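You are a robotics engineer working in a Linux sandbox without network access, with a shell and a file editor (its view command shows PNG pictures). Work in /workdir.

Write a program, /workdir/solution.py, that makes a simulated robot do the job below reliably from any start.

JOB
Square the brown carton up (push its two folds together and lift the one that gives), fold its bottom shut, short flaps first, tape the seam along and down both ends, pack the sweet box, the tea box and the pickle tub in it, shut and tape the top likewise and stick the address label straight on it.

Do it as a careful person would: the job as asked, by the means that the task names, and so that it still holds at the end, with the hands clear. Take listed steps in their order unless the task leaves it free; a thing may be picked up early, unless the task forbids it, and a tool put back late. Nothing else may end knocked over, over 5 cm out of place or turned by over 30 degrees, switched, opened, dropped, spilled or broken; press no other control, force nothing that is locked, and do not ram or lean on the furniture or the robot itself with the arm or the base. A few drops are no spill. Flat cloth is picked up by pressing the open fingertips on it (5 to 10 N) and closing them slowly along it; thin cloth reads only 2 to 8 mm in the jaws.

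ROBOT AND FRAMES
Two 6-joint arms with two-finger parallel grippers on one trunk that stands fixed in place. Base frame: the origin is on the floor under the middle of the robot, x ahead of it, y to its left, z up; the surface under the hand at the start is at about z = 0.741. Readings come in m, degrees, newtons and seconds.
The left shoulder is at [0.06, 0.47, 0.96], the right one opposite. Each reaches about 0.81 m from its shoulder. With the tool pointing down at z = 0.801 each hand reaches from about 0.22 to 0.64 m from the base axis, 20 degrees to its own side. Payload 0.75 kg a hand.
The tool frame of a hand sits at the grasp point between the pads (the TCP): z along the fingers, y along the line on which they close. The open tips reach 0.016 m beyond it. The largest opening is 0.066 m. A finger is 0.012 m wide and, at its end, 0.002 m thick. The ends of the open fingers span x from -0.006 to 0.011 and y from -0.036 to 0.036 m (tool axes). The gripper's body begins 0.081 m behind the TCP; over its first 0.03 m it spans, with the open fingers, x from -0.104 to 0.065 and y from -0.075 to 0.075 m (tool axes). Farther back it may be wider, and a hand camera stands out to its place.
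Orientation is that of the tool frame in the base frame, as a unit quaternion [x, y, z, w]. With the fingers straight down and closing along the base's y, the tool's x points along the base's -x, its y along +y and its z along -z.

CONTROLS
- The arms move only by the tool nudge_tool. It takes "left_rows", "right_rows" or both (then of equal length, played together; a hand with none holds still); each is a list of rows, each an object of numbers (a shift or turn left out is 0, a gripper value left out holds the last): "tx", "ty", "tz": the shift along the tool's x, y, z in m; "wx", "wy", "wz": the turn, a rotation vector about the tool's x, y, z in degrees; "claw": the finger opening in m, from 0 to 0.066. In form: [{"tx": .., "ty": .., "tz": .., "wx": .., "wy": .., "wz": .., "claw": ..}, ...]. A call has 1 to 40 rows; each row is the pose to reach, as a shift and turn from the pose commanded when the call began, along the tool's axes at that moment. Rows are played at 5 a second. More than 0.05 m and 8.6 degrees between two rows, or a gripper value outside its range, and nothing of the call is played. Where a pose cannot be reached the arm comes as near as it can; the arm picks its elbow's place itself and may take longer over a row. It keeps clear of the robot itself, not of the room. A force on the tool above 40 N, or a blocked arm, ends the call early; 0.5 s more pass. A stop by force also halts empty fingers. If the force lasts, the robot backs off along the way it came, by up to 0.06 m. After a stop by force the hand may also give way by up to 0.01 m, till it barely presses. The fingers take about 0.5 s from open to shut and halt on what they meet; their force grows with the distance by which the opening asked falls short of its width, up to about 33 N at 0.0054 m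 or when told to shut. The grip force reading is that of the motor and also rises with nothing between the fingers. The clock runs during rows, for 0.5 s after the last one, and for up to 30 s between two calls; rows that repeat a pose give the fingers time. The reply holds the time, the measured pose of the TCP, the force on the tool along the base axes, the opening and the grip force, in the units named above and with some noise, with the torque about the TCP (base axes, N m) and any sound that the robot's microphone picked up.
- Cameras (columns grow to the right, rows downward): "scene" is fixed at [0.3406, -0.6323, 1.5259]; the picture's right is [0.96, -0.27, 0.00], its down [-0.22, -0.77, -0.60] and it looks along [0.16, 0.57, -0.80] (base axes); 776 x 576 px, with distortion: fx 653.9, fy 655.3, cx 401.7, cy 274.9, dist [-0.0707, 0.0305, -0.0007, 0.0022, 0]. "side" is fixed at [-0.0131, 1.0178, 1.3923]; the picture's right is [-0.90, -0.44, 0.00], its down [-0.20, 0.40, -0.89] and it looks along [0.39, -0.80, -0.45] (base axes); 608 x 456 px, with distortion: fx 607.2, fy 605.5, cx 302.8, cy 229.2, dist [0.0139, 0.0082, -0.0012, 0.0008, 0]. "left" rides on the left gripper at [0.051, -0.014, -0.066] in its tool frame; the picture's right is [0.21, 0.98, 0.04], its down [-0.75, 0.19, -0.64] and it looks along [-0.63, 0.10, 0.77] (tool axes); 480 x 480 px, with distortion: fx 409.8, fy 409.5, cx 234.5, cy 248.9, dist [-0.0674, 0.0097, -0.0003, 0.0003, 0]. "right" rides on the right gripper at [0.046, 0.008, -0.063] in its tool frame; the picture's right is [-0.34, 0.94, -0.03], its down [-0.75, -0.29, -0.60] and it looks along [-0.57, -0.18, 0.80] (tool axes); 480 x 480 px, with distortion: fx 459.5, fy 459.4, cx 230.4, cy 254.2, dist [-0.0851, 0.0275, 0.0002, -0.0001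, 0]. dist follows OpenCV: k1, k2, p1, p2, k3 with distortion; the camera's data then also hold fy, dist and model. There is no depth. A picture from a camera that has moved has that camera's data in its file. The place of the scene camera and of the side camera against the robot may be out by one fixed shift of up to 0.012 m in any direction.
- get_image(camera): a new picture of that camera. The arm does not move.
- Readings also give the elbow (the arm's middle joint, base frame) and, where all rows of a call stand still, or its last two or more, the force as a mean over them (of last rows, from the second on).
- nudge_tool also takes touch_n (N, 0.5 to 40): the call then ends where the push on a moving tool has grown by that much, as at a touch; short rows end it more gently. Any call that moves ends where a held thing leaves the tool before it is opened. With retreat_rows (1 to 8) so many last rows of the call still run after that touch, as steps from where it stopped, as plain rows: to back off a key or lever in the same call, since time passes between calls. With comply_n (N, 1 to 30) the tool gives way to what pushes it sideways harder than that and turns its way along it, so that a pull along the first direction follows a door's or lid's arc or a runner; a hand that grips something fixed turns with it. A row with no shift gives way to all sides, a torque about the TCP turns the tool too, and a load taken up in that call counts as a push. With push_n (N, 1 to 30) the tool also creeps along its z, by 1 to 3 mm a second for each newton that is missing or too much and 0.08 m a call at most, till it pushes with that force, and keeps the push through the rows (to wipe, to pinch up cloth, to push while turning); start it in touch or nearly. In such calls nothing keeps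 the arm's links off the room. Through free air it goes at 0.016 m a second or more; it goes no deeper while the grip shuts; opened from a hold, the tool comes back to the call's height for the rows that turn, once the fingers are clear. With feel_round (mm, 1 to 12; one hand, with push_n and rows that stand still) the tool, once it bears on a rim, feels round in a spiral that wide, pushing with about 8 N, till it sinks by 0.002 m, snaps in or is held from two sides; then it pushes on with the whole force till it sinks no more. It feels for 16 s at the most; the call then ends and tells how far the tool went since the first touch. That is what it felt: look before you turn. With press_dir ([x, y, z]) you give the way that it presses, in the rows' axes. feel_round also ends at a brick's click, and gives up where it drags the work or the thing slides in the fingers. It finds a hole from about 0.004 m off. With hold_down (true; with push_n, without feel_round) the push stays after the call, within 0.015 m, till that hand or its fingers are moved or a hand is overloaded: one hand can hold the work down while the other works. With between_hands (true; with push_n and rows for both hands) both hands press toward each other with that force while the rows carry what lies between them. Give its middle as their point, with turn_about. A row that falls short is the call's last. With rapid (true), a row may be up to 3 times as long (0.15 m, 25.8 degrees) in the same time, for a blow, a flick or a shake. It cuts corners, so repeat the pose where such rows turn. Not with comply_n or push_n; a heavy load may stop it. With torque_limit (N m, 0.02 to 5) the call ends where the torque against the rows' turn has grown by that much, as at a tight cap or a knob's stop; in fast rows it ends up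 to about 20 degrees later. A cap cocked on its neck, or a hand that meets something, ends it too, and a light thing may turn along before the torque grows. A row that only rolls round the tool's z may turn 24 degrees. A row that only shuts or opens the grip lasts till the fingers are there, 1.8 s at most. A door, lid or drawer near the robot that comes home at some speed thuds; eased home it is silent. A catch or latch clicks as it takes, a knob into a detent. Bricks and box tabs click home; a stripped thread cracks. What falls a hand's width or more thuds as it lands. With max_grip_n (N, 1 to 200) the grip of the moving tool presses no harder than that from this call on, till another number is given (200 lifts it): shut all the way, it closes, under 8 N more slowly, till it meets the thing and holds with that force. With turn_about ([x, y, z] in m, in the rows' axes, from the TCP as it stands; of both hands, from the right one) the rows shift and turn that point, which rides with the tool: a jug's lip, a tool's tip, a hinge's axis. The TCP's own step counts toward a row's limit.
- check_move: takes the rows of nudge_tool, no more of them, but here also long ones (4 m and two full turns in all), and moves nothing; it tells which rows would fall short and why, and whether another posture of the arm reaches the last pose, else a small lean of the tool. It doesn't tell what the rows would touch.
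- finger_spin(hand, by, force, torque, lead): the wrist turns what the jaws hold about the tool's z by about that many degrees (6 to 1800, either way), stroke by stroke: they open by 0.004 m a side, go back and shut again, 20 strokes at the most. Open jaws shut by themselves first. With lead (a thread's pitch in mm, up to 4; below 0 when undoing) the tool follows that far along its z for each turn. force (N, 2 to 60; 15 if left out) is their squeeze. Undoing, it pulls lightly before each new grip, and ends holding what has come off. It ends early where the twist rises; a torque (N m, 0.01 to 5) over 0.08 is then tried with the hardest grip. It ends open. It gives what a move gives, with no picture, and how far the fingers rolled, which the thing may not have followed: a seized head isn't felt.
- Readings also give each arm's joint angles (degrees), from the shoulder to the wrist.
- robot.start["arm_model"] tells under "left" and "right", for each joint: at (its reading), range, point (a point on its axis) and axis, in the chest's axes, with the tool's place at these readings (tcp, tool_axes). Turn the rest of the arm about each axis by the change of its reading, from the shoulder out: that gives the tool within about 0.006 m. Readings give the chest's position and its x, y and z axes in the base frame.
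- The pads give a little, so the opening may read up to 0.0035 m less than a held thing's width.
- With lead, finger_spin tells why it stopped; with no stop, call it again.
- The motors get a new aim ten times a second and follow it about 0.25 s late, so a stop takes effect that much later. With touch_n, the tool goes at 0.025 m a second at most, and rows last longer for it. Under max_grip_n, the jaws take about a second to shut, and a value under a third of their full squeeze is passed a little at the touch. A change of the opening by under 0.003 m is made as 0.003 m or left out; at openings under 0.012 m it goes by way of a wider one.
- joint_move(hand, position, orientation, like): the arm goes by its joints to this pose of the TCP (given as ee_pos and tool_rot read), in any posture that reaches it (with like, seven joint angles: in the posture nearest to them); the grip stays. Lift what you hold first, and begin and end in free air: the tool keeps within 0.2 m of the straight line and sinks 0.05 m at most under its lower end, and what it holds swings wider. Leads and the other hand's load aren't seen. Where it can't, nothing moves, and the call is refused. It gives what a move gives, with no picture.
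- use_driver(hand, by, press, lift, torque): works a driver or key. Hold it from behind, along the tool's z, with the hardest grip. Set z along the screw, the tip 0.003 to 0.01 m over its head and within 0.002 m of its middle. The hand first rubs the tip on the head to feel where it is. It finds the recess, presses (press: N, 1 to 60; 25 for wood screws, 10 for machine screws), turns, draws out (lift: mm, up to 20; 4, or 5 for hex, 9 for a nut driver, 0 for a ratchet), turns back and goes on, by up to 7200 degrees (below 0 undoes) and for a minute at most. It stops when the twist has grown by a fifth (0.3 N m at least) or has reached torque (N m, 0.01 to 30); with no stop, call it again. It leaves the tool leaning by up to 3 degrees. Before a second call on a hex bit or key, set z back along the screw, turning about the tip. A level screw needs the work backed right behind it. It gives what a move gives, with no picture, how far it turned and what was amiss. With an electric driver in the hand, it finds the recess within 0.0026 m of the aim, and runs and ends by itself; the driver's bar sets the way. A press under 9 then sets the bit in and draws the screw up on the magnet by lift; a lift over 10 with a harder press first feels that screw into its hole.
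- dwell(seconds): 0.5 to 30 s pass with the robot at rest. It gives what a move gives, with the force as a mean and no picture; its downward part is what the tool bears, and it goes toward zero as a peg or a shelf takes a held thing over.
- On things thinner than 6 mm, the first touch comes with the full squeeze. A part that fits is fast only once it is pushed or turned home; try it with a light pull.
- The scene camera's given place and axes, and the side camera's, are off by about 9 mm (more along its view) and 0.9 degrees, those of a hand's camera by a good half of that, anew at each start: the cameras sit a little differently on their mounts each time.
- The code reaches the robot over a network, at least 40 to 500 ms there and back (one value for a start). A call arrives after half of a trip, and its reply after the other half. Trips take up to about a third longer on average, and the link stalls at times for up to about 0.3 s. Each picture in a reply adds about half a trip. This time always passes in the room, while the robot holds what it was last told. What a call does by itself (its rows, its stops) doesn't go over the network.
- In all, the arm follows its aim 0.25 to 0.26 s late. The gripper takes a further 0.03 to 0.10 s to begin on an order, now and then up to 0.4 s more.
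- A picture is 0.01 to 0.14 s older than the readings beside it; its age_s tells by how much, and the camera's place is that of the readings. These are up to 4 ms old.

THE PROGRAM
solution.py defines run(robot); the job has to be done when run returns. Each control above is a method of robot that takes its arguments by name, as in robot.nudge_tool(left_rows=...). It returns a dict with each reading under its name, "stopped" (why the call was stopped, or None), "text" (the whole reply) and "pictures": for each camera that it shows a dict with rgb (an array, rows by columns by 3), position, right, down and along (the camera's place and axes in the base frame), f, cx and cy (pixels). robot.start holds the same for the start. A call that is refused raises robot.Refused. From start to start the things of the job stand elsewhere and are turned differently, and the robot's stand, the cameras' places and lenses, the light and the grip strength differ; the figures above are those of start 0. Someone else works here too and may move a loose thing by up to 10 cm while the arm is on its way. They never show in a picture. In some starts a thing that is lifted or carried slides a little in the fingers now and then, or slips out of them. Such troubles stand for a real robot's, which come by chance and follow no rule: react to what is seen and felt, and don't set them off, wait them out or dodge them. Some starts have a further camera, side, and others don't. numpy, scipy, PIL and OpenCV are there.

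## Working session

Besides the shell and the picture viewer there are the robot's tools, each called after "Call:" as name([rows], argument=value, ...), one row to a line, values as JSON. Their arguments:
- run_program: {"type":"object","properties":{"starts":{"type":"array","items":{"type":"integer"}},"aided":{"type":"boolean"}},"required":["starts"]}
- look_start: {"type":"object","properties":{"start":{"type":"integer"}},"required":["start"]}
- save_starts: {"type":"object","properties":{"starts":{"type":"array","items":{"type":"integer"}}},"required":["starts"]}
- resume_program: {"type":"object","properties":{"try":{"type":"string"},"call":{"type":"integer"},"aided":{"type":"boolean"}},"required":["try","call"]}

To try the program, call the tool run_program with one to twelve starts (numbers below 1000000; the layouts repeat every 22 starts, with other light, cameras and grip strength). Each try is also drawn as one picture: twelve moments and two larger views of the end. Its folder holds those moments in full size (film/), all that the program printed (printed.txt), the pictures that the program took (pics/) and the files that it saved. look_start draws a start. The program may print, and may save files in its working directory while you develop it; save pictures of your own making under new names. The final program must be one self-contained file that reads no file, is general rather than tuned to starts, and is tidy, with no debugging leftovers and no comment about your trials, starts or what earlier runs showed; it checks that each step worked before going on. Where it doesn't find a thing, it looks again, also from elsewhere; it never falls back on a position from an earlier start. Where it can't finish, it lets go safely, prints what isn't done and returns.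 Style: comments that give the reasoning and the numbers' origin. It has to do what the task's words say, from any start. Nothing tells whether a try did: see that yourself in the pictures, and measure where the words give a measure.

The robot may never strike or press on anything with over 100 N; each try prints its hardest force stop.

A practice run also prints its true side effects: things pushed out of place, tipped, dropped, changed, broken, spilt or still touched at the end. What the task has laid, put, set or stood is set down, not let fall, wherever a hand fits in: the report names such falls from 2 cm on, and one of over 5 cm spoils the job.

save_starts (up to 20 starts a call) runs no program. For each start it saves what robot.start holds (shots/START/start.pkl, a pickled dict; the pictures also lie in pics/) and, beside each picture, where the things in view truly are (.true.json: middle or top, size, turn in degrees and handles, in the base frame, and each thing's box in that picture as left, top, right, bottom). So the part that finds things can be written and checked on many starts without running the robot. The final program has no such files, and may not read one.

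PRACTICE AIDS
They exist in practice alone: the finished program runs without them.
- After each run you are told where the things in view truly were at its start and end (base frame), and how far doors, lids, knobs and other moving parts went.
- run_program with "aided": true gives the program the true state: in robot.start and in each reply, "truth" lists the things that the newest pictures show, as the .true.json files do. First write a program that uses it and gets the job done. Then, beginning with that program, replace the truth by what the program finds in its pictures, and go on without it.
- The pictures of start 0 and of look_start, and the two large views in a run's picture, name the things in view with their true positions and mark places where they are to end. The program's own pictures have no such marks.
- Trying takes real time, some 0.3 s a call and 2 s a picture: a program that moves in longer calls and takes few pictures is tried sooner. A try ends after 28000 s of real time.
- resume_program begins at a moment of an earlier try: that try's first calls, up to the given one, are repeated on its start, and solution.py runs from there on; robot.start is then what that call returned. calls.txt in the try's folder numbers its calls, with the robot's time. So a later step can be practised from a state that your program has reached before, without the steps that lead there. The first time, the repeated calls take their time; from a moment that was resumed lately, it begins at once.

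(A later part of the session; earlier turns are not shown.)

```bash
cd /workdir && sed -n 272,290p src/h_job.py; cat src/f_moves.py src/g_plan.py
```

```text
        if not self.body.move_both({arm: [arm.pressing(pose, force, tip) for pose, force in zip(way, forces)],
                                    other: [other.pressing(hold, -down * UP - .75 * level(force)) for force in forces]}, step=.008):
            raise Failed('a flap does not fold')

    def sink(self, arm, height):
        """Press springy flaps harder or less hard, till the hand stands at that height."""
        for _ in range(4):
            if abs(arm.pose.p[2] - height) > .004:
                self.body.move(arm, lifted(arm.aim, np.clip(height - arm.pose.p[2], -.01, .01)), step=.005, rest=2)

    def shut(self):
        """Short flaps first. The flaps spring back, so one hand always holds down what has been folded."""
        body, left, right = self.body, self.left, self.right
        down, long = 90, [0 if self.bench.carton.upper == BOTTOM else -45]
        lid, rests = self.watch_flaps(body.arms, [0, 15, 30, 45], [0], long, long)

        far, near = body.begin(far_short(lid))[0], body.begin(near_short(lid))[0]
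        stop = far[1].shifted(lid.R @ [.002, 0, -.036])
        body.move(right, [far[1].shifted(.012 * lid.R[:, 0]), stop.shifted(.006 * lid.R[:, 0])], step=.015)


# ======================================================================== the moves

CARD = ('carton',)
FRONT_TIP, REAR_TIP = np.array([.010, 0, .0155]), np.array([-.001, 0, .0155])     # corners of the fingers' ends


def lifted(pose, height):
    return pose.shifted(UP * height)


def outer_tip(R, outward):
    """The end of that open finger which lies toward `outward`."""
    return TIP + EY * OPEN / 2 * np.sign(R[:, 1] @ outward)


# ------------------------------------------------------------------------ squaring up

FLAT_MIDDLE = Pose((WIDTH / 2, 0, -BOARD))


def sliding(flat, spot):
    """The flat carton's poses on its way to lie with its middle on the spot."""
    return [(flat.pose @ FLAT_MIDDLE).toward(spot, t) @ FLAT_MIDDLE.inv() for t in np.linspace(0, 1, 5)]


def lies_at(flat, spot):
    here = flat.pose @ FLAT_MIDDLE
    return norm(spot.p - here.p) < .015 and spot.angle_to(here) < 5


def dragging(flat, spot, hand):
    """Fingertips, pressed on both ends of the flat carton, take it along."""
    options = []
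    for across, dip, roll in itertools.product((0, -.1, .1), (80, 70, 62, 55), (180, 90, -90)):
        points = [pose @ [WIDTH / 2 - SIDE[hand] * .155, across, .005] for pose in sliding(flat, spot)]
        way = [with_tip(point, pointing(point - shoulder(hand), dip, roll)) for point in points]
        options.append((abs(across) * .05 - dip * 4e-4, [lifted(way[0], .035), *way, lifted(way[-1], .035)]))
    return Move(hand, 0., options, CARD, ['table'])


def stopping(flat):
    """The left fingertips stand on the table before the left fold; if the hand has to swerve, only one of them meets it."""
    along, options = unit(level(flat.pose.R[:, 0])), []
    for dip, swerve, (roll, tip) in itertools.product((68, 60, 54), (0, 25, -25), ((0, FRONT_TIP), (180, REAR_TIP))):
        R = pointing(rot(UP, swerve) @ along, dip, roll)
        stop = with_tip(flat.edge(0) - BOARD * along + .001 * UP, R, tip + (outer_tip(R, along) - TIP) * bool(swerve))
        options.append(((68 - dip) * 5e-4 + abs(swerve) * 4e-4, [lifted(stop, .04), stop]))
    return Move('left', OPEN, options, CARD, ['table'])


GIVING = ((2, 16), (8, 16), (16, 15), (26, 10), (38, 6), (50, 4), (60, 4))       # the corner, and the push on the fold there


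def popping(flat):
    """The right fingertips push the right fold toward the left one and take it up in its arc."""
    along = unit(level(flat.pose.R[:, 0]))
    folds = [flat.at(flat.pose, corner).edge(2) - BOARD * along for corner, _ in GIVING]
    options = []
    for dip, roll, tip in ((76, 0, FRONT_TIP), (68, 0, FRONT_TIP), (82, 0, FRONT_TIP), (73, 180, REAR_TIP), (62, 180, REAR_TIP)):
        way = [with_tip(fold, pointing(-along, dip, roll), tip) for fold in [folds[0] + .022 * along, *folds]]
        options.append((abs(dip - 76) * 4e-4 + roll * 2e-5, [lifted(way[0], .03), *way], tip))
    return Move('right', OPEN, options, CARD, ['table'])


OVERBENT = 168.         # aimed at this corner, the soft arms bend the tube to about 135 degrees; it springs back to 75


def bent(spot, corner):
    """The standing tube with that corner, its diagonal from fold to fold kept along the spot's x."""
    skew = azimuth([LENGTH + WIDTH * cosd(corner), WIDTH * sind(corner)])
    return standing(spot @ placed((np.interp(corner, [33, 93], [.05, 0]), 0, .006), -skew), corner)


def holding_tube(spot, roll, slant):
    """The right hand's hold on the back bottom flap, in that flap's axes. It slants so as to reach farther."""
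    flap = bent(spot, 33).flap(BACK, BOTTOM)
    return flap.inv() @ Pose(flap @ [0, .063, 0], pointing(-flap.R[:, 2], 90, roll) @ rot(EY, -slant * np.sign(roll)))


def raising(lying, spot):
    """The right hand takes the upper bottom flap of the lying tube, stands the tube up and follows its bending."""
    options = []
    for roll, slant, dip in itertools.product((90, -90), (35, 50, 20, 0, 62), (35, 45, 55, 65)):
        hold = holding_tube(spot, roll, slant)
        ends = [bent(spot, corner).flap(BACK, BOTTOM) @ hold for corner in (33, 60, 90, 120, 150, OVERBENT)]
        way = []
        if lying:
            # The gripper is too wide to come level to a flap so near the table.
            take = Pose(lying.flap(BACK, BOTTOM) @ [0, .063, -.003], pointing(lying.pose.R[:, 1], dip, roll) @ rot(EY, -slant * np.sign(roll)))
            shift = ends[0].p + .014 * UP - take.p
            way = [take.shifted(-.035 * lying.pose.R[:, 1])] + [
                Pose(take.p + shift * [t, t, sind(90 * t)], take.toward(ends[0], t).R) for t in np.linspace(0, 1, 6)]
        options.append((abs(slant - 35) * 3e-4 + (dip - 35) * 8e-4, way + ends, hold))
    return Move('right', .04, options, CARD)


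def pushing_wall(tube, dip, roll, gap=0.):
    """Shut fingers on the left wall, near the left fold, pointing at the other fold but for 15 degrees."""
    return with_tip(tube.wall(LEFT) @ [.05, -.015, -BOARD - gap], pointing(rot(UP, -15) @ (tube.edge(2) - tube.edge(0)), dip, roll))


def bending(spot, tube=None):
    options = []
    for dip, roll in itertools.product((14, 25), (0, 180)):
        first = pushing_wall(tube or bent(spot, 33), dip, roll, .02)
        options.append((dip * 2e-4 + roll * 1e-5, [first] + [pushing_wall(bent(spot, c), dip, roll) for c in (60, 90, 120, 150, OVERBENT)], (dip, roll)))
    return Move('left', 0., options, CARD)


def carrying(carton, goal, hand, walls, lift):
    """A hand takes the open carton by the upright flap of one of these walls and sets it down as `goal`."""
    options = []
    for (k, wall), roll, slant in itertools.product(enumerate(walls), (90, -90), (0, 20, -20)):
        flap = carton.flap(wall, carton.upper)
        take = Pose(flap @ [0, .058, 0], pointing(flap.R[:, 2], 90, roll) @ rot(EY, slant))
        leave = goal.pose @ carton.pose.inv() @ take
        options.append((k * .004 + abs(slant) * 2e-4,
                        [lifted(take, .045), take, lifted(take, lift), lifted(leave, lift), leave, lifted(leave, .045)]))
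    return Move(hand, .03, options, CARD)


# ------------------------------------------------------------------------ folding flaps
# A flap is named by `side`, the unit vector from the lid's middle to its wall, in the lid's axes.

FOLD = np.arange(0, 91, 10.)
SPRING = 42.                # degrees by which a crease springs back


def is_short(side):
    return abs(side[0]) > .5


def on_flap(lid, side, angle, out, along=0.):
    """The point on the flap's outer face that lies `out` from its crease."""
    crease = side * (LENGTH + BOARD) / 2 - UP * BOARD + EY * along if is_short(side) else side * (WIDTH + BOARD) / 2 + EX * along
    return lid @ (crease + out * (cosd(angle) * UP - sind(angle) * side) + BOARD / 2 * (cosd(angle) * side + sind(angle) * UP))


def folding_force(lid, side, angle, out, rest=0.):
    """What bends the flap so far. A short crease gives at 0.3 to 0.4 N m: after 10 degrees when new, later once it has been bent."""
    torque = (.3 + .1 * abs(angle) / 90) * (1 if is_short(side) else LENGTH / WIDTH)
    share = np.clip((angle - rest) / (SPRING + 10 if abs(rest) > 15 else 10), -1, 1)
    return -torque * share / out * lid.R @ (cosd(angle) * side + sind(angle) * UP)


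def creasing(lid):
    """The left hand folds the near short flap of the tube that the right hand holds. Its two fingers square the tube."""
    options = []
    for dip, roll in itertools.product((32, 40), (0, 180)):
        way = [with_tip(on_flap(lid, -EX, f, np.interp(f, [0, 90], [.062, .052]), .01), pointing(lid.R[:, 0], dip, roll)) for f in FOLD]
        options.append((dip * 3e-4, [way[0].shifted(-.045 * lid.R[:, 0]), *way]))
    return Move('left', OPEN, options, CARD)


def near_short(lid):
    options = []
    for dip, swerve in itertools.product((35, 42), (0, -12)):
        way = [with_tip(on_flap(lid, -EX, f, .052, -.008), lid.R @ pointing(heading(swerve), dip, 180), FRONT_TIP - .002 * EX) for f in FOLD]
        options.append((dip * 4e-4 - swerve * 4e-4, [way[0].shifted(-.025 * lid.R[:, 0]), *way]))
    return Move('left', .03, options, CARD)


def far_short(lid):
    """One open finger draws the far short flap down; then each finger stands on one of the short flaps."""
    options = []
    for dip, swerve in itertools.product((76, 70, 64), (0, 10, -10)):
        R = lid.R @ pointing(heading(90 + swerve), dip)
        way = [with_tip(on_flap(lid, EX, f, np.interp(f, [0, 90], [.062, .069]), -.016 + (76 - dip) * .001), R, outer_tip(R, lid.R[:, 0]))
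               for f in FOLD[:-1]]
        span = with_tip(lid @ [0, -.016 + (76 - dip) * .0005, -BOARD / 2], R)
        options.append(((76 - dip) * 8e-4 + abs(swerve) * 4e-4, [way[0].shifted(lid.R @ [.02, 0, .04]), *way, span]))
    return Move('right', OPEN, options, CARD)


WRUNG = 28.                 # the angle to which a flap springs back from 57 degrees


def wringing(lid, rest):
    """The left jaws take the far long flap by its end and turn it inward. A push on the upright flap would slide the carton away."""
    crease, options = EY * (WIDTH + BOARD) / 2, []
    for dip, roll in itertools.product((25, 32, 18), (180, 0)):
        upright = with_tip(crease + [-.065, 0, .035], pointing(EX, dip, roll))
        way = [lid @ upright.turned(EX, f, crease) for f in (*np.linspace(rest, 57, 8), WRUNG)]
        options.append((abs(dip - 25) * 4e-4 - roll * 2e-5, [way[0].back(.06), *way, way[-1].back(.06)]))
    return Move('left', .036, options, CARD)


def long_fold(rest):
    """Angles and distances from the crease at which to push a long flap. While it leans outward, only its edge can be reached."""
    angles = np.linspace(rest, 90, 12)
    return list(zip(angles, np.interp(angles, [-25, 0, 40, 90], [.07, .06, .06, .054])))


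def far_long(lid):
    options = []
    for dip, swerve in itertools.product((58, 52), (0, -10)):
        way = [with_tip(on_flap(lid, EY, f, out, -.075), lid.R @ pointing(heading(swerve - 20 * cosd(f)), dip - 12 * cosd(f), 180), FRONT_TIP)
               for f, out in long_fold(WRUNG)]
        options.append(((58 - dip) * 1e-3 - swerve * 6e-4, [way[0].shifted(.022 * lid.R[:, 1]), *way]))
    return Move('left', 0., options, CARD)


def near_long(lid, rest):
    options = []
    for along, dip, swerve, roll in itertools.product((-.04, -.02, 0), (62, 52), (0, 15), (0, 180)):
        way = [with_tip(on_flap(lid, -EY, f, max(out, .06), along) - lid.R[:, 1] * np.interp(f, [-45, 0], [.006, 0]),
                        lid.R @ pointing(heading(90 + swerve), np.interp(f, [-45, 0, 90], [35, dip - 10, dip]), roll)) for f, out in long_fold(rest)]
        options.append((along * .2 - dip * 2e-4 + swerve * 2e-4, [way[0].shifted(-.022 * lid.R[:, 1]), *way]))
    return Move('right', 0., options, CARD)


SPLAY = np.arange(20, -81, -10.)


def splayed(spot):
    carton = standing(spot, upper=TOP)
    carton.flaps.update({(FRONT, TOP): -45., (BACK, TOP): -45.})
    return carton


def splaying(lid, hand):
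    """Shut fingers hook a long flap outward."""
    side, options = EY * SIDE[hand], []
    for swerve, dip, roll in itertools.product((0, 20, 40, -20), (68, 58), (0, 180)):
        R = lid.R @ pointing(rot(UP, swerve * SIDE[hand]) @ -side, dip, roll)
        way = [with_tip(on_flap(lid, side, f, .058) - .006 * lid.R @ (cosd(f) * side + sind(f) * UP), R) for f in SPLAY]
        options.append((abs(swerve) * 1e-4 + roll * 1e-5 - dip * 5e-4, [lifted(way[0], .05), *way]))
    return Move(hand, 0., options, CARD)


def pressing_lid(lid, hand, x, y, opening, dips):
    """Both fingertips on the shut lid, from the hand's own side."""
    presses = [(abs(swerve) * 1e-4 + roll * 2e-5 + k * .003,
                with_tip(lid @ [x, y, BOARD / 2], lid.R @ pointing(heading(SIDE[hand] * (swerve - 90)), dip, roll)))
               for swerve in (0, 20, 40, -20) for roll in (0, 180) for k, dip in enumerate(dips)]
    return Move(hand, opening, [(cost, [lifted(press, .035), press]) for cost, press in presses], CARD)


# ------------------------------------------------------------------------ taping

# In the gun's axes: the middle of its roller, and the hand's hold. The hand slants so far along the
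# handle that this rests against it before the gun's half kilogram has turned it by 2 degrees between the pads.
ROLLER, ROLLER_RADIUS = np.array([.140, -.049, .029]), .012
GUN_HOLD = Pose((-.036, -.017, .020), pointing(EX, 42))
HANDLE = .022                       # its width in the jaws
WALL, ROOF = END + ROLLER_RADIUS, BOARD / 2 + ROLLER_RADIUS     # the roller's middle when it runs on an end wall, and on the lid
TAIL = .048                         # the leaflet shows the tape about 5 cm down the ends


def taking_gun(pose):
    hold = pose @ GUN_HOLD
    return Move('right', .04, [(0, [lifted(hold.back(.07), .05), hold.back(.04), hold, lifted(hold.back(.03), .04)])], ['tape gun'], ['table'], least=.002)


def shifting_gun(pose, goal):
    """The hand takes the handle from above and slides the gun over the table."""
    options = []
    for dip, roll, x, askew in itertools.product((80, 70, 95, 110, 50), (180, 0), (-.085, -.06), (0, 20, -20)):
        way = [pose.toward(goal, t) @ Pose((x, -.017, .031), pointing(heading(askew * (t == 0)), dip, roll)) for t in (0, .5, 1)]
        if dip > 60 or not roll:
            options.append((abs(dip - 80) * 2e-4 + x * .1 + abs(askew) * 5e-4, [lifted(way[0], .06), *way, lifted(way[-1], .05)]))
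    return Move('right', .048, options, ['tape gun'], ['table'])


def rolling(lid, x, z, slope):
    """The hand's pose with the roller at (x, z) over the seam. At slope 0 the gun points along the seam, at 90 down."""
    R = axes_zx(-lid.R[:, 1], lid.R @ [cosd(slope), 0, -sind(slope)])
    # As the push on the far wall builds up, the soft wrist swings the roller 6 mm to the left.
    return Pose(lid @ [x, np.interp(x, [END, WALL], [0, -.006]), z] - R @ ROLLER, R) @ GUN_HOLD


def taping(lid, gun):
    """`far` and `near` are the gun's slopes low on the end walls. On the near one, the blade cuts from about 30 degrees on."""
    options = [((108 - far) * 4e-4 + near * 1.5e-3, [rolling(lid, *at) for at in (
        (WALL + .02, -TAIL - .006, far), (WALL, -TAIL, far), (WALL, 0, far), (WALL, ROOF + .012, 90), (END, ROOF, 85), (.04, ROOF, 85),
        (-.078, ROOF, 60), (-END, ROOF, 38), (-WALL, 0, near - 5), (-WALL, -.038, near), (-WALL, -.038, 55), (-WALL - .03, -.035, 55))], far, near)
        for far in (108, 100, 94) for near in (19, 22, 25)]
    return Move('right', .022, options, CARD, load=gun.boxes(GUN_HOLD.inv()))


def steadying(lid):
    return pressing_lid(lid, 'left', 0, .055, .05, (52, 45))


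# ------------------------------------------------------------------------ turning over

def turning(start, goal, hand):
    """The hands squeeze the long walls, lift the carton, roll it over and set it down.

    The shut left fingers are only a pivot. The open right ones turn the carton, and they
    hold it by friction only while they stand nearly square to the wall.
    """
    below, above = start.lid.shifted(-UP * (CREASE[FRONT] + .01)), goal.lid.shifted(-UP * (CREASE[FRONT] - .01))
    high = below.toward(above, .5)
    high = lifted(high, below.p[2] + .085 - high.p[2])
    stages = ([(below, 0, 10), (lifted(below, .03), 0, 4)] + [(high, roll, 0) for roll in range(0, 181, 15)]
              + [(lifted(above, .05), 180, 0), (lifted(above, .012), 180, 8), (lifted(above, -.002), 180, 10)])
    if hand == 'left':
        manners = [((swerve + dip) * 5e-4, [pointing(heading(swerve - 90), dip, 180)] * len(stages)) for swerve in (18, 30, 42) for dip in (18, 28)]
    else:
        manners = [(abs(first) * 2e-4, [rot(EX, -dip) @ rot(EY, first + way_round * roll) @ pointing(EY, 0) for _, roll, dip in stages])
                   for way_round in (1, -1) for first in (0, 20, -20)]
    options = []
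    for cost, turns in manners:
        way = [with_tip(axle @ (EY * SIDE[hand] * (WIDTH / 2 + BOARD + .001)), axle.R @ R) for (axle, _, _), R in zip(stages, turns)]
        options.append((cost, [way[0].back(.025), *way, way[-1].back(.025)], [-SIDE[hand] * axle.R[:, 1] for axle, _, _ in stages]))
    return Move(hand, 0. if hand == 'left' else OPEN, options, CARD)


# ------------------------------------------------------------------------ goods and label

GENTLE = 10.                            # N: holds the goods, and light cartons bear it
TAKING_DIPS = (75, 62, 50, 40)          # the flatter the hand, the farther it reaches
LEANS = (0, 10, -10, 18, -18)


def good_hold(good, dip):
    """The hand's hold in the axes of a packet or tub: across its width, the camera toward the arm."""
    return with_tip(UP * (good.size[2] - .019) + EX * .012 * cosd(dip), pointing(EX, dip, 180))


def alike(good, pose):
    """All poses in which the thing looks as it does in this one."""
    return [pose @ placed((0, 0, 0), turn) for turn in np.arange(0, 360, good.period)]


def taking(good, pose, hand, dip, leans=(0,)):
    """The hand comes from a little way back, where its camera sees the whole thing. It may lean away from a neighbour."""
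    options = []
    for same, lean in itertools.product(alike(good, pose), leans):
        hold = same @ good_hold(good, dip).turned(EX, lean, UP * (good.size[2] - .019))
        options.append((abs(lean) * .002, [lifted(hold, .07).shifted(-.04 * (sind(dip) + cosd(dip)) * same.R[:, 0]), lifted(hold, .035), hold]))
    return Move(hand, OPEN, options, [good.name], ['table'], least=0.)


def packing(lid, good, place, dips=(78, 72, 66)):
    """Place -1 and 1 are the carton's ends, 0 its middle. The goods go along the right wall, which leaves room for the camera.

    The gripper is nearly as wide as the carton is long, so it leans to set a packet down at an end, on its inner edge first.
    """
    options = []
    for dip, play, lean in itertools.product(dips, (.007, .016, .028), (20, 24) if place else (0,)):
        floor = lid @ [place * (.038 + good.size[1] / 2), (good.size[0] - WIDTH) / 2 + play, BOARD * (.5 + abs(place)) - 2 * CREASE[FRONT]]
        low = (placed(floor, azimuth(-lid.R[:, 1])) @ good_hold(good, dip)).turned(lid.R[:, 1], -place * lean, floor - lid.R[:, 0] * place * good.size[1] / 2)
        over = low.shifted(lid.R @ [-place * .012, .006, .06])
        options.append((lean * 2e-4 - dip * 2e-4, [over.shifted(lid.R @ [-place * .02, .02, .13]), over, low], dip))
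    return Move('left', good.size[1], options, [good.name], ['table'], least=0.)


PINCH = .016            # how far the fingers reach over the label's free end
LABEL_SIDE = .03        # the leaflet shows it beside the seam, lengthwise


def label_axes(pitch, swerve, roll):
    """Tool axes, in the label's, with the jaws' faces parallel to its width."""
    return rot(EY, pitch) @ pointing(heading(swerve), 0, roll)


def laying_label(lid, swerve, roll):
    """The label's far end touches down first; the hand then swings down about it."""
    options = [(abs(pitch - 30) * 4e-4, [lid @ with_tip(np.array([.057 - .096 * cosd(up), LABEL_SIDE, .004 + .096 * sind(up) + over]), label_axes(pitch, swerve, roll))
                                         for up, over in ((43, .04), (43, 0), (33, 0), (23, 0), (13, 0), (3, 0))]) for pitch in (30, 36)]
    return Move('left', 0., options, touches=CARD)


def taking_label(label, lid, can):
    """The jaws close on the label's free end, from above and below, and peel it off backward and upward.

    They come to it askew if need be, but only in a manner in which they `can` lay it on the lid.
    """
    options = []
    manners = [manner for manner in itertools.product(range(-60, 61, 15), (90, -90)) if can(laying_label(lid, *manner))]
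    for pitch, (swerve, roll) in itertools.product((15, 25, 33), manners):
        pinch = label.pose @ with_tip(np.array([PINCH - label.size[0] / 2, 0, label.size[2]]), label_axes(pitch, swerve, roll))
        out = -label.pose.R[:, 0]
        options.append((pitch * 3e-4 + abs(swerve) * 4e-4, [pinch.shifted(.025 * out), pinch, pinch.shifted(.03 * out + .04 * UP)], swerve, roll))
    return Move('left', .024, options, touches=[label.name], least=.006)


# ======================================================================== where to work

class Plan:
    """The spots on the table at which the stages of the job are within reach and have room.

    The goods do not count as obstacles: those that are in the way are put aside.
    """

    def __init__(self, bench):
        self.bench, self.body = bench, bench.body
        self.loose = [*CARD, *(good.name for good in bench.goods)]
        self.swept = []             # boxes that the hands and the carton will pass through

    def spots(self, x, y, yaw, spans=(.12, .2, 30)):
        """Spots round the given one, the nearest first; a turn of 7.5 degrees counts as 2 cm."""
        steps = np.array([.02, .02, 7.5])
        grid = itertools.product(*(range(-n, n + 1) for n in np.round(spans / steps).astype(int)))
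        return [placed((x + dx, y + dy, self.bench.height), yaw + turn) for dx, dy, turn in sorted(grid, key=norm) * steps]

    def stands_free(self, boxes, overhang, gap):
        points = np.concatenate([box.skin(.04) for box in boxes])
        return ((self.bench.table.inv() @ points)[:, 0].min() > -overhang
                and self.body.solids(without=['table', *self.loose]).distance(points).min() > gap)

    def trial(self, cartons, moves, overhang, gap):
        """What is swept if the carton takes these shapes and the hands make these moves; None where they cannot."""
        swept = [box for carton in cartons for box in carton.boxes()]
        if not self.stands_free(swept, overhang, gap):
            return None
        self.body.things['carton'] = swept
        try:
            paths = [(move, self.body.choose(move, self.loose[1:], alone=True, enough=.006)[0]) for move in moves]
        except Failed:
            return None
        return lambda: swept + [box for move, path in paths for q in path for box in
                                arm_boxes(move.hand, q, move.opening) + [b.moved(chain(move.hand, q)[0]) for b in move.load]]

    def find(self, what, spots, cartons, moves, overhang=-.012, gap=.012):
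        """The first spot that will do, if possible also when the carton comes to stand a little off it."""
        fallback = []
        for spot in spots:
            swept = self.trial(cartons(spot), moves(spot), overhang, gap)
            if swept:
                slips = [placed(shift, 0) @ spot @ placed((0, 0, 0), turn) for shift, turn in (((.01, .01, 0), 4), ((.01, -.01, 0), -4), ((-.012, 0, 0), 0))]
                count = sum(bool(self.trial(cartons(spot), moves(slip), overhang, gap)) for slip in slips)
                fallback.append((count, spot, swept))
                if count == len(slips) or len(fallback) == 12:
                    break
        if not fallback:
            raise Failed(f'there is no room on the table to {what}')
        _, spot, swept = max(fallback, key=lambda found: found[0])
        self.swept += swept()
        return spot

    def shutting(self, lid, rest):
        yield far_short(lid)
        yield steadying(lid)
        yield taping(lid, self.bench.gun)
        yield from (near_short(lid), wringing(lid, rest), far_long(lid), near_long(lid, rest))

    def squaring(self, spot):
        yield creasing(bent(spot, 90).lid)
        yield from (raising(None, spot), bending(spot), carrying(bent(spot, 90), standing(self.bottom), 'right', (FRONT, BACK), .014))

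    def opening(self, spot):
        flat = self.bench.carton
        lying = flat.at(spot @ FLAT_MIDDLE.inv())
        yield from (popping(lying), stopping(lying), raising(flat.at(lying.pose, 20), self.bend))
        yield from (dragging(flat, spot, hand) for hand in SIDE if not lies_at(flat, spot))

    def finishing(self, spot):
        carton = standing(spot, upper=TOP)
        yield from self.shutting(carton.lid, -45)
        carton.flaps = dict.fromkeys(carton.flaps, 90.)
        self.body.things['carton'] = carton.boxes()
        yield taking_label(self.bench.label, carton.lid, lambda move: self.body.can(move, self.loose[1:]))

    def filling(self, spot):
        carton = standing(spot, upper=TOP)
        yield from (packing(carton.lid, good, place) for good, place in zip(self.bench.goods, (1, -1, 0)))
        yield from (splaying(carton.lid, hand) for hand in SIDE)
        yield from (turning(standing(self.bottom), carton, hand) for hand in SIDE)
        yield carrying(carton, standing(self.top, upper=TOP), 'left', (LEFT,), 0)

    def make(self):
        """The searches start where both arms reach best, with the seam pointing at the left shoulder."""
        bench, flat = self.bench, self.bench.carton
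        x = max(.4, (bench.table @ [0, -bench.table.p[1], 0])[0] + .14)
        self.bottom = self.find('shut the bottom', self.spots(x, -.06, -25), lambda s: [standing(s)], lambda s: self.shutting(standing(s).lid, 0))
        for near in (0, .08):
            # Nearer to the right shoulder the hand can hold the tube more steeply, which helps where the trunk is in its way.
            self.bend = self.find('square the carton', self.spots(x - near, -.06 - near, -65),
                                  lambda s: [bent(s, c) for c in (33, 90, 135)], self.squaring, .02)
            with suppress(() if near else Failed):
                self.flat = self.find('open the carton', [flat.pose @ FLAT_MIDDLE] + self.spots(x + .04, -.16, -72),
                                      lambda s: [flat.at(pose) for pose in sliding(flat, s)[2:]], self.opening, .07, .002)
                break
        self.top = self.find('shut the top', self.spots(x, -.04, -25), lambda s: [standing(s, upper=TOP)], self.finishing)
        self.fill = self.find('fill the carton', self.spots(*self.top.p[:2], azimuth(self.top.R[:, 0])), lambda s: [splayed(s)], self.filling, .035, .008)
        bench.enter_carton(flat)
        self.keep_out = Solids([b for b in self.swept if b.pose.p[2] - np.abs(b.pose.R[2]) @ b.half < bench.height + .07])
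```

```bash
cd /workdir && cat src/b_arm.py src/c_things.py
```

```text
# ======================================================================== moving

SAG = np.radians([0, .16, .13, 1., .15, 0])       # how far the soft joints yield, per N m
GIVE = np.radians([.67, .3, .23, .8, .26, 1.])    # the same under a push, which the motors do not offset
ROW_KEYS = ('tx', 'ty', 'tz', 'wx', 'wy', 'wz')


class Arm:
    """One arm's state. Poses are true ones: the readings, corrected by `errors`."""

    def __init__(self, hand):
        self.hand = hand
        # Joint offsets (6, rad), shift and tilt of the arm's foot (3 + 3), and of its camera (3 + 3).
        self.errors = np.zeros(18)
        self.drag = np.zeros(6)         # -1..1: which way each joint's friction last held it back
        self.trim = np.zeros(3)         # added to the aim where the hand came to rest beside it
        self.idle = True                # it may be moved out of the other arm's way
        self.carry(False)

    def carry(self, holding, load=(), weight=(0., TIP)):
        """Note what the hand holds: its boxes, and its weight (N) with the point where that acts, in tool axes."""
        self.holding, self.load, self.weight = holding, load, weight
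        self.grasp = self.width if holding else 0.

    def foot(self):
        base = shoulder(self.hand)
        return Pose(base + self.errors[6:9], from_vec(self.errors[9:12])) @ Pose(-base)

    def pose_at(self, q):
        return self.foot() @ chain(self.hand, q + self.errors[:6])[0]

    def solve(self, pose, flip):
        q = inverse(self.hand, self.foot().inv() @ pose, flip)
        return None if q is None else q - self.errors[:6]

    def read(self, reply):
        self.q = np.radians(np.delete(reply[self.hand + '_joint angles'], 2))
        self.reading = Pose(reply[self.hand + '_ee_pos'], chain(self.hand, self.q)[0].R)
        self.force = np.array(reply.get(self.hand + '_mean force', reply[self.hand + '_ft_force']))
        self.width = reply[self.hand + '_width']

    @property
    def pose(self):
        # The position is read more finely than the joint angles are.
        return self.pose_at(self.q).shifted(self.reading.p - chain(self.hand, self.q)[0].p)

    def order_for(self, q, ease=1.):
        """The pose to order so that the joints, which sag and stick, come to rest at q."""
        self.drag = ease * np.clip(self.drag + np.degrees(q - self.aim_q) / .4, -1, 1)
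        self.aim_q = q
        torque = gravity_torques(self.hand, q)
        friction = np.radians([.2, .12 + .064 * abs(torque[1]), .36, .16, .14, .24])
        lift = GIVE * push_torques(self.hand, q, self.weight[0] * UP, self.weight[1])
        return chain(self.hand, q - SAG * torque + lift + self.drag * friction)[0]

    @property
    def flipped(self):
        return self.aim_q[4] + self.errors[4] < 0

    def pressing(self, pose, force, at=TIP):
        """The aim under which the soft arm stays at `pose` while its point `at` exerts `force`."""
        q = self.solve(pose, self.flipped)
        if q is None:
            raise OutOfReach(f'the {self.hand} arm does not reach')
        return self.pose_at(q + GIVE * push_torques(self.hand, q, force, at))

    def take_stock(self):
        """After a stop the robot orders the pose that it measures, and sags from there."""
        self.aim, self.aim_q, self.drag, self.trim = self.pose, self.q, np.zeros(6), np.zeros(3)
        self.order = self.order_for(self.q)

    def follow(self, poses, flip):
        """Joint angles along the poses in one posture, or None where it does not reach them smoothly."""
        path = []
        for pose in poses:
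            q = self.solve(pose, flip)
            # A straight wrist or elbow is avoided: there a small step needs a large turn of the joints.
            if q is None or (q < JOINT_LOW + .05).any() or (q > JOINT_HIGH - .05).any() or abs(q[4]) < .12 or q[2] < .5:
                return None
            if path and np.abs(q - path[-1]).max() > .9:
                return None
            path.append(q)

    def clearance(self, q, opening, solids, finger_solids=None, load=None):
        """The least gap between the arm and the solids. The fingers may be given solids of their own."""
        tool, joints, _ = chain(self.hand, q + self.errors[:6])
        tool = self.foot() @ tool
        links = link_points(joints)
        gaps = solids.distance(np.concatenate([links, tool @ BODY_POINTS]))
        gaps[:len(links)] -= LINK_RADIUS
        near = finger_points(round(opening, 3))
        if load is not None:
            near = np.concatenate([near, load])
        return float(min(gaps.min(), (finger_solids or solids).distance(tool @ near).min()))

    def boxes(self, q=None, opening=None):
        q = self.q if q is None else q
        own = arm_boxes(self.hand, q + self.errors[:6], self.width if opening is None else opening)
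        return [b.moved(self.foot()) for b in own] + [b.moved(self.pose_at(q)) for b in self.load]


class Body:
    """Both arms: straight moves by rows, and moves by the joints round what is in the way."""

    def __init__(self, robot):
        self.robot = robot
        self.left, self.right = self.arms = Arm('left'), Arm('right')
        self.things = {}                # name: boxes of all that the arms have to keep clear of
        self.scene_errors = np.zeros(6)     # shift and tilt of the scene camera
        self.chance = np.random.default_rng(0)
        self.heard = ''                 # the sounds since this was last emptied
        self.note(robot.start)
        for arm in self.arms:
            arm.take_stock()

    def note(self, reply):
        self.reply = reply
        self.heard += str(reply.get('heard') or '')
        for arm in self.arms:
            arm.read(reply)
            if reply.get('stopped'):
                arm.take_stock()
        for arm in self.arms:
            if arm.width < arm.grasp - .012 or arm.holding and f'({arm.hand} hand): the held thing left' in str(reply.get('stopped')):
                name = arm.holding.name
                arm.carry(False)
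                raise Missed(f'the {name} slipped out of the hand')
        return not reply.get('stopped')

    def other(self, arm):
        return self.right if arm is self.left else self.left

    def solids(self, arm=None, without=(), extra=()):
        """What stands in the room; for an arm, the other arm as well."""
        boxes = TRUNK + [b for name, bs in self.things.items() if name not in without for b in bs] + list(extra)
        return Solids(boxes + (self.other(arm).boxes() if arm else []))

    def play(self, rows, claws, ease=1., **options):
        """Play one pose a row for each arm in `rows`. False if the robot stopped early."""
        first, count = 0, len(next(iter(rows.values())))
        while first < count:
            angles = {arm: [arm.solve(pose.shifted(arm.trim), arm.flipped)
                            for pose in poses[first:first + 40]] for arm, poses in rows.items()}
            if any(q is None or (q < JOINT_LOW).any() or (q > JOINT_HIGH).any() for path in angles.values() for q in path):
                raise OutOfReach('an arm does not reach')
            call = {}
            for arm, path in angles.items():
                start = arm.order.inv()
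                steps = [start @ arm.order_for(q, ease) for q in path]
                arm.order, arm.aim = arm.order @ steps[-1], rows[arm][first + len(path) - 1]
                call[arm.hand + '_rows'] = [
                    dict(zip(ROW_KEYS, [*s.p.tolist(), *np.degrees(to_vec(s.R)).tolist()])) for s in steps]
                if claws.get(arm) is not None:
                    for row, claw in zip(call[arm.hand + '_rows'], np.broadcast_to(claws[arm], count)[first:]):
                        row['claw'] = float(claw)
            if self.note(self.robot.nudge_tool(**call, **options)):
                first += 40
                continue
            # Card that slides off both fingers is reported as lost even if the hand only pushed it.
            stop = re.search(r'in row (\d+) .* the held thing left', self.reply['stopped'])
            if not stop:
                return False
            first += int(stop[1])
            self.move_both({arm: [poses[first - 1]] for arm, poses in rows.items()}, rest=0)
        return True

    def move(self, arm, poses, step=.025, turn=7., rest=1, claw=None, **options):
        """Go straight through the poses. `rest` rows at the end let the lagging arm arrive."""
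        poses = between([arm.aim] + (poses if isinstance(poses, list) else [poses]), step, turn)[1:]
        return self.play({arm: poses + poses[-1:] * rest}, {arm: claw}, **options)

    def move_both(self, ways, step=.025, turn=7., rest=1, **options):
        """As move, for both arms in step; `ways` gives each as many poses."""
        rows = {arm: [arm.aim] for arm in ways}
        for goals in zip(*ways.values()):
            pairs = [(rows[arm][-1], goal) for arm, goal in zip(ways, goals)]
            n = max(len(between(pair, step, turn)) - 1 for pair in pairs)
            for arm, (a, b) in zip(ways, pairs):
                rows[arm] += [a.toward(b, k / n) for k in range(1, n + 1)]
        return self.play({arm: r[1:] + r[-1:] * rest for arm, r in rows.items()}, {}, **options)

    def grip(self, arm, opening, **options):
        self.move(arm, arm.aim, rest=3, claw=opening, **options)
        return arm.width

    def settle(self, *arms):
        """Take out most of what the hands, in free air, still lie off their aims."""
        for arm in arms:
            arm.trim = np.clip(arm.trim + .75 * (arm.aim.p - arm.pose.p), -.012, .012)
        self.move_both({arm: [arm.aim] for arm in arms})

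    def creep(self, arm, goal, stages=3):
        """Go straight to the goal in stages, and before each take out what the hand lies beside its line."""
        start, way = arm.aim, unit(goal.p - arm.aim.p)
        for k in range(1, stages + 1):
            off = arm.aim.p - arm.pose.p
            arm.trim = np.clip(arm.trim + .75 * (off - way * (off @ way)), -.012, .012)
            if not self.move(arm, start.toward(goal, k / stages), step=.008):
                return False
        return True

    def wait(self, seconds):
        self.note(self.robot.dwell(seconds=seconds))

    def route(self, arm, goal, margin):
        """Joint angles to pass on the way to `goal`: none, or the shortest free one of many random detours."""
        solids, load, start = self.solids(arm), skin_of(arm.load), arm.q
        lever = np.array([.6, .6, .45, .2, .25, .14]) + (.1 if arm.load else 0)    # metres swept per radian

        def gap(q):
            return arm.clearance(q, arm.width, solids, load=load)

        ends = [(q, gap(q) - .002) for q in (start, goal)]

        def free(a, b):
            n = int(norm((b - a) * lever) / .02) + 2
            for k in sorted(range(1, n + 1), key=lambda k: -(k & -k)):      # coarse steps first
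                q = a + (b - a) * k / n
                # The ends may lie nearer to things than the margin; it grows with the way from them.
                if gap(q) < min(margin, *(g + .12 * norm((q - end) * lever) for end, g in ends)):
                    return False
            return True

        def detour(q):
            return np.clip(q + self.chance.normal([0, -.3, -.1, 0, 0, 0], [.3, .25, .3, .4, .4, .4]) * self.chance.uniform(.2, 1.5),
                           JOINT_LOW + .1, JOINT_HIGH - .1)

        def way_out(q):
            """The roomiest of some places to which the hand can go straight from q."""
            paths = [arm.follow([arm.pose_at(q).back(.03).shifted(shift)], q[4] + arm.errors[4] < 0) for shift in self.chance.normal(.04 * UP, .04, (60, 3))]
            return max([q] + [path[0] for path in paths if path is not None and free(q, path[0])], key=gap)

        if free(start, goal):
            return []
        for count in (40, 100, 300, 600):
            first, last = ([way_out(start)], [way_out(goal)]) if count > 40 else ([], [])
            ways = [[]] + [[detour(start + (goal - start) * self.chance.random())] for _ in range(count)]
            ways += [[detour(start), detour(goal)] for _ in range(count)]
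            ways = [first + w + last for w in ways if all(q[2] > .5 and abs(q[4]) > .1 and chain(arm.hand, q)[1][3, 0] > .1 for q in w)]
            for way in sorted(ways, key=lambda w: np.linalg.norm(np.diff([start, *w, goal], axis=0) * lever, axis=1).sum()):
                if all(free(a, b) for a, b in zip([start, *way], [*way, goal])):
                    return way
        raise NoRoom(f'no free way for the {arm.hand} arm')

    def go(self, arm, goal, margin=.03):
        """Move by the joints, through free air, to the joint angles `goal`."""
        arm.trim = np.zeros(3)
        for q in self.route(arm, goal, margin) + [goal]:
            self.swing(arm, q)

    def swing(self, arm, q, depth=0):
        start = arm.aim_q = arm.q
        order = arm.order_for(q)
        try:
            reply = self.robot.joint_move(hand=arm.hand, position=order.p.tolist(), like=np.insert(np.degrees(q), 2, 0).tolist(),
                                          orientation=Rotation.from_matrix(order.R).as_quat().tolist())
        except self.robot.Refused as refusal:
            # joint_move refuses ways that bulge or sink much; their halves do so less.
            if depth == 3:
                raise Failed(f'the {arm.hand} arm cannot go on: {refusal}')
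            self.swing(arm, (start + q) / 2, depth + 1)
            self.swing(arm, q, depth + 1)
            return
        arm.aim, arm.order = arm.pose_at(q), order
        if not self.note(reply):
            raise Failed(f'the {arm.hand} arm was stopped on its way')

    def park(self, arm):
        """Fold the arm up over its own side of the trunk, out of the other's way."""
        self.go(arm, np.radians([5, -35, 105, 0, 85, 0]))
        arm.idle = True

    def choose(self, move, ignored=(), alone=False, enough=.02):
        """The best option of a move that the arm can follow, as (joint angles, poses, ...).

        Costs count in metres of clearance, and more clearance than `enough` earns nothing.
        """
        arm, best, best_score = getattr(self, move.hand), None, -np.inf
        solids = [self.solids(None if alone else arm, (*ignored, *move.ignores, *more)) for more in ((), move.touches)]
        load = skin_of(move.load)
        for option in sorted(move.options, key=lambda o: o[0]):
            if enough - option[0] <= best_score:
                break
            poses = between(option[1], .04, 12.)
            for flip in (False, True):
                path = arm.follow(poses, flip)
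                if path is None:
                    continue
                cost = option[0] + .0005 * np.abs(path[0] - arm.q).max() + .02 * max(0., .45 - np.abs(path[:, 4]).min())
                gap = enough
                for q in path[::-1]:
                    gap = min(gap, arm.clearance(q, move.opening, *solids, load))
                    if gap < move.least or gap - cost <= best_score:
                        break
                else:
                    best, best_score = (path, *option[1:]), gap - cost
        if best is None:
            raise NoRoom(f'the {arm.hand} arm finds no room for its move')
        return best

    def can(self, move, ignored=()):
        with suppress(NoRoom):
            return self.choose(move, ignored, alone=True, enough=max(move.least, .006))

    def begin(self, move, margin=.025, alone=False):
        """Bring the hand, opened as the move needs it, to where the move begins. Gives (poses, ...)."""
        arm = getattr(self, move.hand)
        other = self.other(arm)
        path, *chosen = self.choose(move, alone=alone or other.idle)
        if other.idle:
            passing = [*np.linspace(arm.q, path[0], 12), *path]
            if min(arm.clearance(q, OPEN, Solids(other.boxes()), load=skin_of(arm.load)) for q in passing) < .05:
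                self.park(other)
        if not arm.holding and abs(arm.width - move.opening) > .003:
            self.grip(arm, move.opening)
        self.go(arm, path[0], margin)
        arm.idle = False
        return chosen


class Move:
    """The ways in which a hand can do something, as options of (cost, poses, ...).

    The whole arm may come near the things that it `ignores`; the fingers and their load may
    also come near those that it `touches`. To all else the gap is to be `least` or more.
    """

    def __init__(self, hand, opening, options, ignores=(), touches=(), load=(), least=.003):
        self.hand, self.opening, self.options = hand, opening, options
        self.ignores, self.touches, self.load, self.least = ignores, touches, load, least


# ======================================================================== the things

# The carton is a stock size: inside length and width, board, flap length, gap beside a flap.
LENGTH, WIDTH, BOARD, FLAP, SLOT = .21, .15, .004, .075, .0035
FRONT, RIGHT, BACK, LEFT = range(4)
BOTTOM, TOP = -1, 1
SPAN = (LENGTH, WIDTH, LENGTH, WIDTH)
CREASE = (.0505, .0465, .0505, .0465)       # from mid-height; the short flaps fold under the long ones
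END = LENGTH / 2 + BOARD                    # outside of an end wall, from the middle
LID = CREASE[FRONT] + BOARD / 2             # outside of the shut top or bottom


class Carton:
    """The carton's shape. Its pose is in the middle of the front wall's inside, the wall that
    lies on the table at first: x to the right, y to the carton's top, z into the carton."""

    def __init__(self, pose, corner=2.):
        self.pose, self.corner = pose, corner           # corner: 2 degrees when flat, 90 when square
        self.flaps = {(k, end): 0. for k in range(4) for end in (BOTTOM, TOP)}

    def edge(self, k):
        """The middle of the crease at which wall k begins."""
        side = WIDTH * np.array([cosd(self.corner), 0, sind(self.corner)])
        return self.pose @ (EX * LENGTH * (.5 if k % 4 in (1, 2) else -.5) + side * (k % 4 > 1))

    @property
    def middle(self):
        return (self.edge(0) + self.edge(2)) / 2

    def wall(self, k):
        """x along the wall, y to the top, z inward."""
        a, b, y = self.edge(k), self.edge(k + 1), self.pose.R[:, 1]
        x = unit(b - a)
        z = np.cross(x, y)
        return Pose((a + b) / 2 - z * BOARD / 2, np.column_stack([x, y, z]))

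    def flap(self, k, end, angle=None):
        """x along the crease, y from there along the flap, z to its inner side."""
        angle = self.flaps[k, end] if angle is None else angle
        return self.wall(k) @ Pose((0, end * CREASE[k], 0), np.diag([end, end, 1.]) @ rot(EX, angle))

    def wall_box(self, k):
        return Box(self.wall(k), (-SPAN[k] / 2, SPAN[k] / 2), (-CREASE[k], CREASE[k]), (-BOARD / 2, BOARD / 2))

    def flap_box(self, k, end, angle=None):
        return Box(self.flap(k, end, angle), (SLOT - SPAN[k] / 2, SPAN[k] / 2 - SLOT), (0, FLAP), (-BOARD / 2, BOARD / 2))

    def boxes(self, without=()):
        return ([self.wall_box(k) for k in range(4) if k not in without]
                + [self.flap_box(*key) for key in self.flaps if key not in without])

    def at(self, pose, corner=None):
        moved = Carton(pose, corner or self.corner)
        moved.flaps = dict(self.flaps)
        return moved

    @property
    def upper(self):
        return TOP if self.pose.R[2, 1] > 0 else BOTTOM

    def facing(self, direction):
        """The upper flap on that side."""
        return min(range(4), key=lambda k: self.wall(k).R[:, 2] @ direction), self.upper

    @property
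    def lid(self):
        """In the middle between the upper creases, x along the seam and away from the left arm."""
        return placed(self.middle + UP * CREASE[FRONT], wrap(azimuth(self.pose.R[:, 0]) + 60, 180) - 60)


def standing(spot, corner=90., upper=BOTTOM):
    """The carton on its open top flaps or on its shut bottom, with its middle over the spot and its seam along the spot's x."""
    along = spot.R[:, 0]
    carton = Carton(Pose(R=np.column_stack([along, upper * UP, np.cross(along, upper * UP)])), corner)
    carton.pose = carton.pose.shifted(spot.p + UP * (LID if upper == TOP else CREASE[FRONT] + FLAP) - carton.middle)
    if upper == TOP:
        carton.flaps.update({(k, BOTTOM): 90. for k in range(4)})
    return carton


def block(x, y, z):
    return np.array(list(itertools.product(x, y, z)))


def disc(centre, radius):
    return np.array([centre + radius * heading(a) for a in range(0, 360, 12)])


def drum(pose, radius, z):
    """A cylinder as four boxes."""
    return [Box(pose @ placed((0, 0, 0), a), (-.96 * radius, .96 * radius), (-.38 * radius, .38 * radius), z) for a in (0, 45, 90, 135)]


class Thing:
    """A loose thing, known by its colour. Its pose lies on the table under its middle."""

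    period = 360.               # the turn after which it looks the same
    size_doubt = .003           # how far its size may be from the usual one
    roughness = .0028           # and its outline from the simple shape
    faint = 0                   # so many of its corners may not show in its colour

    def __init__(self, name, colour, size):
        self.name, self.colour, self.size, self.pose = name, colour, np.array(size), None
        corners = self.corners(self.size)
        self.area, self.middle = size[0] * size[1], (corners.min(0) + corners.max(0)) / 2

    def boxes(self, pose=None):
        x, y, z = self.size
        return [Box(pose or self.pose, (-x / 2, x / 2), (-y / 2, y / 2), (0, z))]


class Packet(Thing):
    period = 180.

    def corners(self, size):
        return block((-.5, .5), (-.5, .5), (0, 1)) * size


class Tub(Thing):
    period, faint = 30., 30

    def corners(self, size):
        return np.concatenate([disc(UP * size[2] * h, size[0] * r) for h, r in ((0, .45), (.75, .5), (1, .5))])

    def boxes(self, pose=None):
        return drum(pose or self.pose, self.size[0] / 2, (0, self.size[2]))


class Label(Thing):
    """The label on its feeder; x points from its free end to the feeder's back."""

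    period, size_doubt = 180., .0003

    def corners(self, size):
        return block((-.5, .5), (-.5, .5), (1,)) * size

    def boxes(self, pose=None):
        return [Box(pose or self.pose, (-.035, .087), (-.061, .061), (0, self.size[2])),
                Box(pose or self.pose, (-.057, 0), (-.038, .038), self.size[2] + np.array([-.002, 0]))]


class Gun(Thing):
    """The tape gun, lying on its side; x runs from the handle to the nose. Its red parts are the hub and the handle."""

    roughness = .0036

    def corners(self, size):
        return np.concatenate([disc(np.array([.037, .0095, .056]), .037), block((-.153, -.03), (-.026, -.008), (.016, .043))])

    def boxes(self, pose=None):
        pose = pose or self.pose
        return [Box(pose, (-.153, -.02), (-.027, -.007), (.012, .046)), Box(pose, (.09, .153), (-.062, .02), (0, .058)),
                *drum(pose @ Pose((.037, .0095, 0)), .055, (0, .055))]


def leaflet_sheet(x):
    """An A3 sheet that leans back, given by the middle and the heading of its lower edge, and the table's height."""
    return [Box(Pose((x[0], x[1], x[3]), rot(UP, x[2]) @ rot(EY, -62)), (0, .297), (-.21, .21), (0, .001))]


def table_top(x):
    """Given by its near left corner, the heading of its left edge and its height."""
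    return [Box(placed((x[0], x[1], x[3]), x[2]), (0, .6), (-1.15, 0), (-.001, 0))]
```

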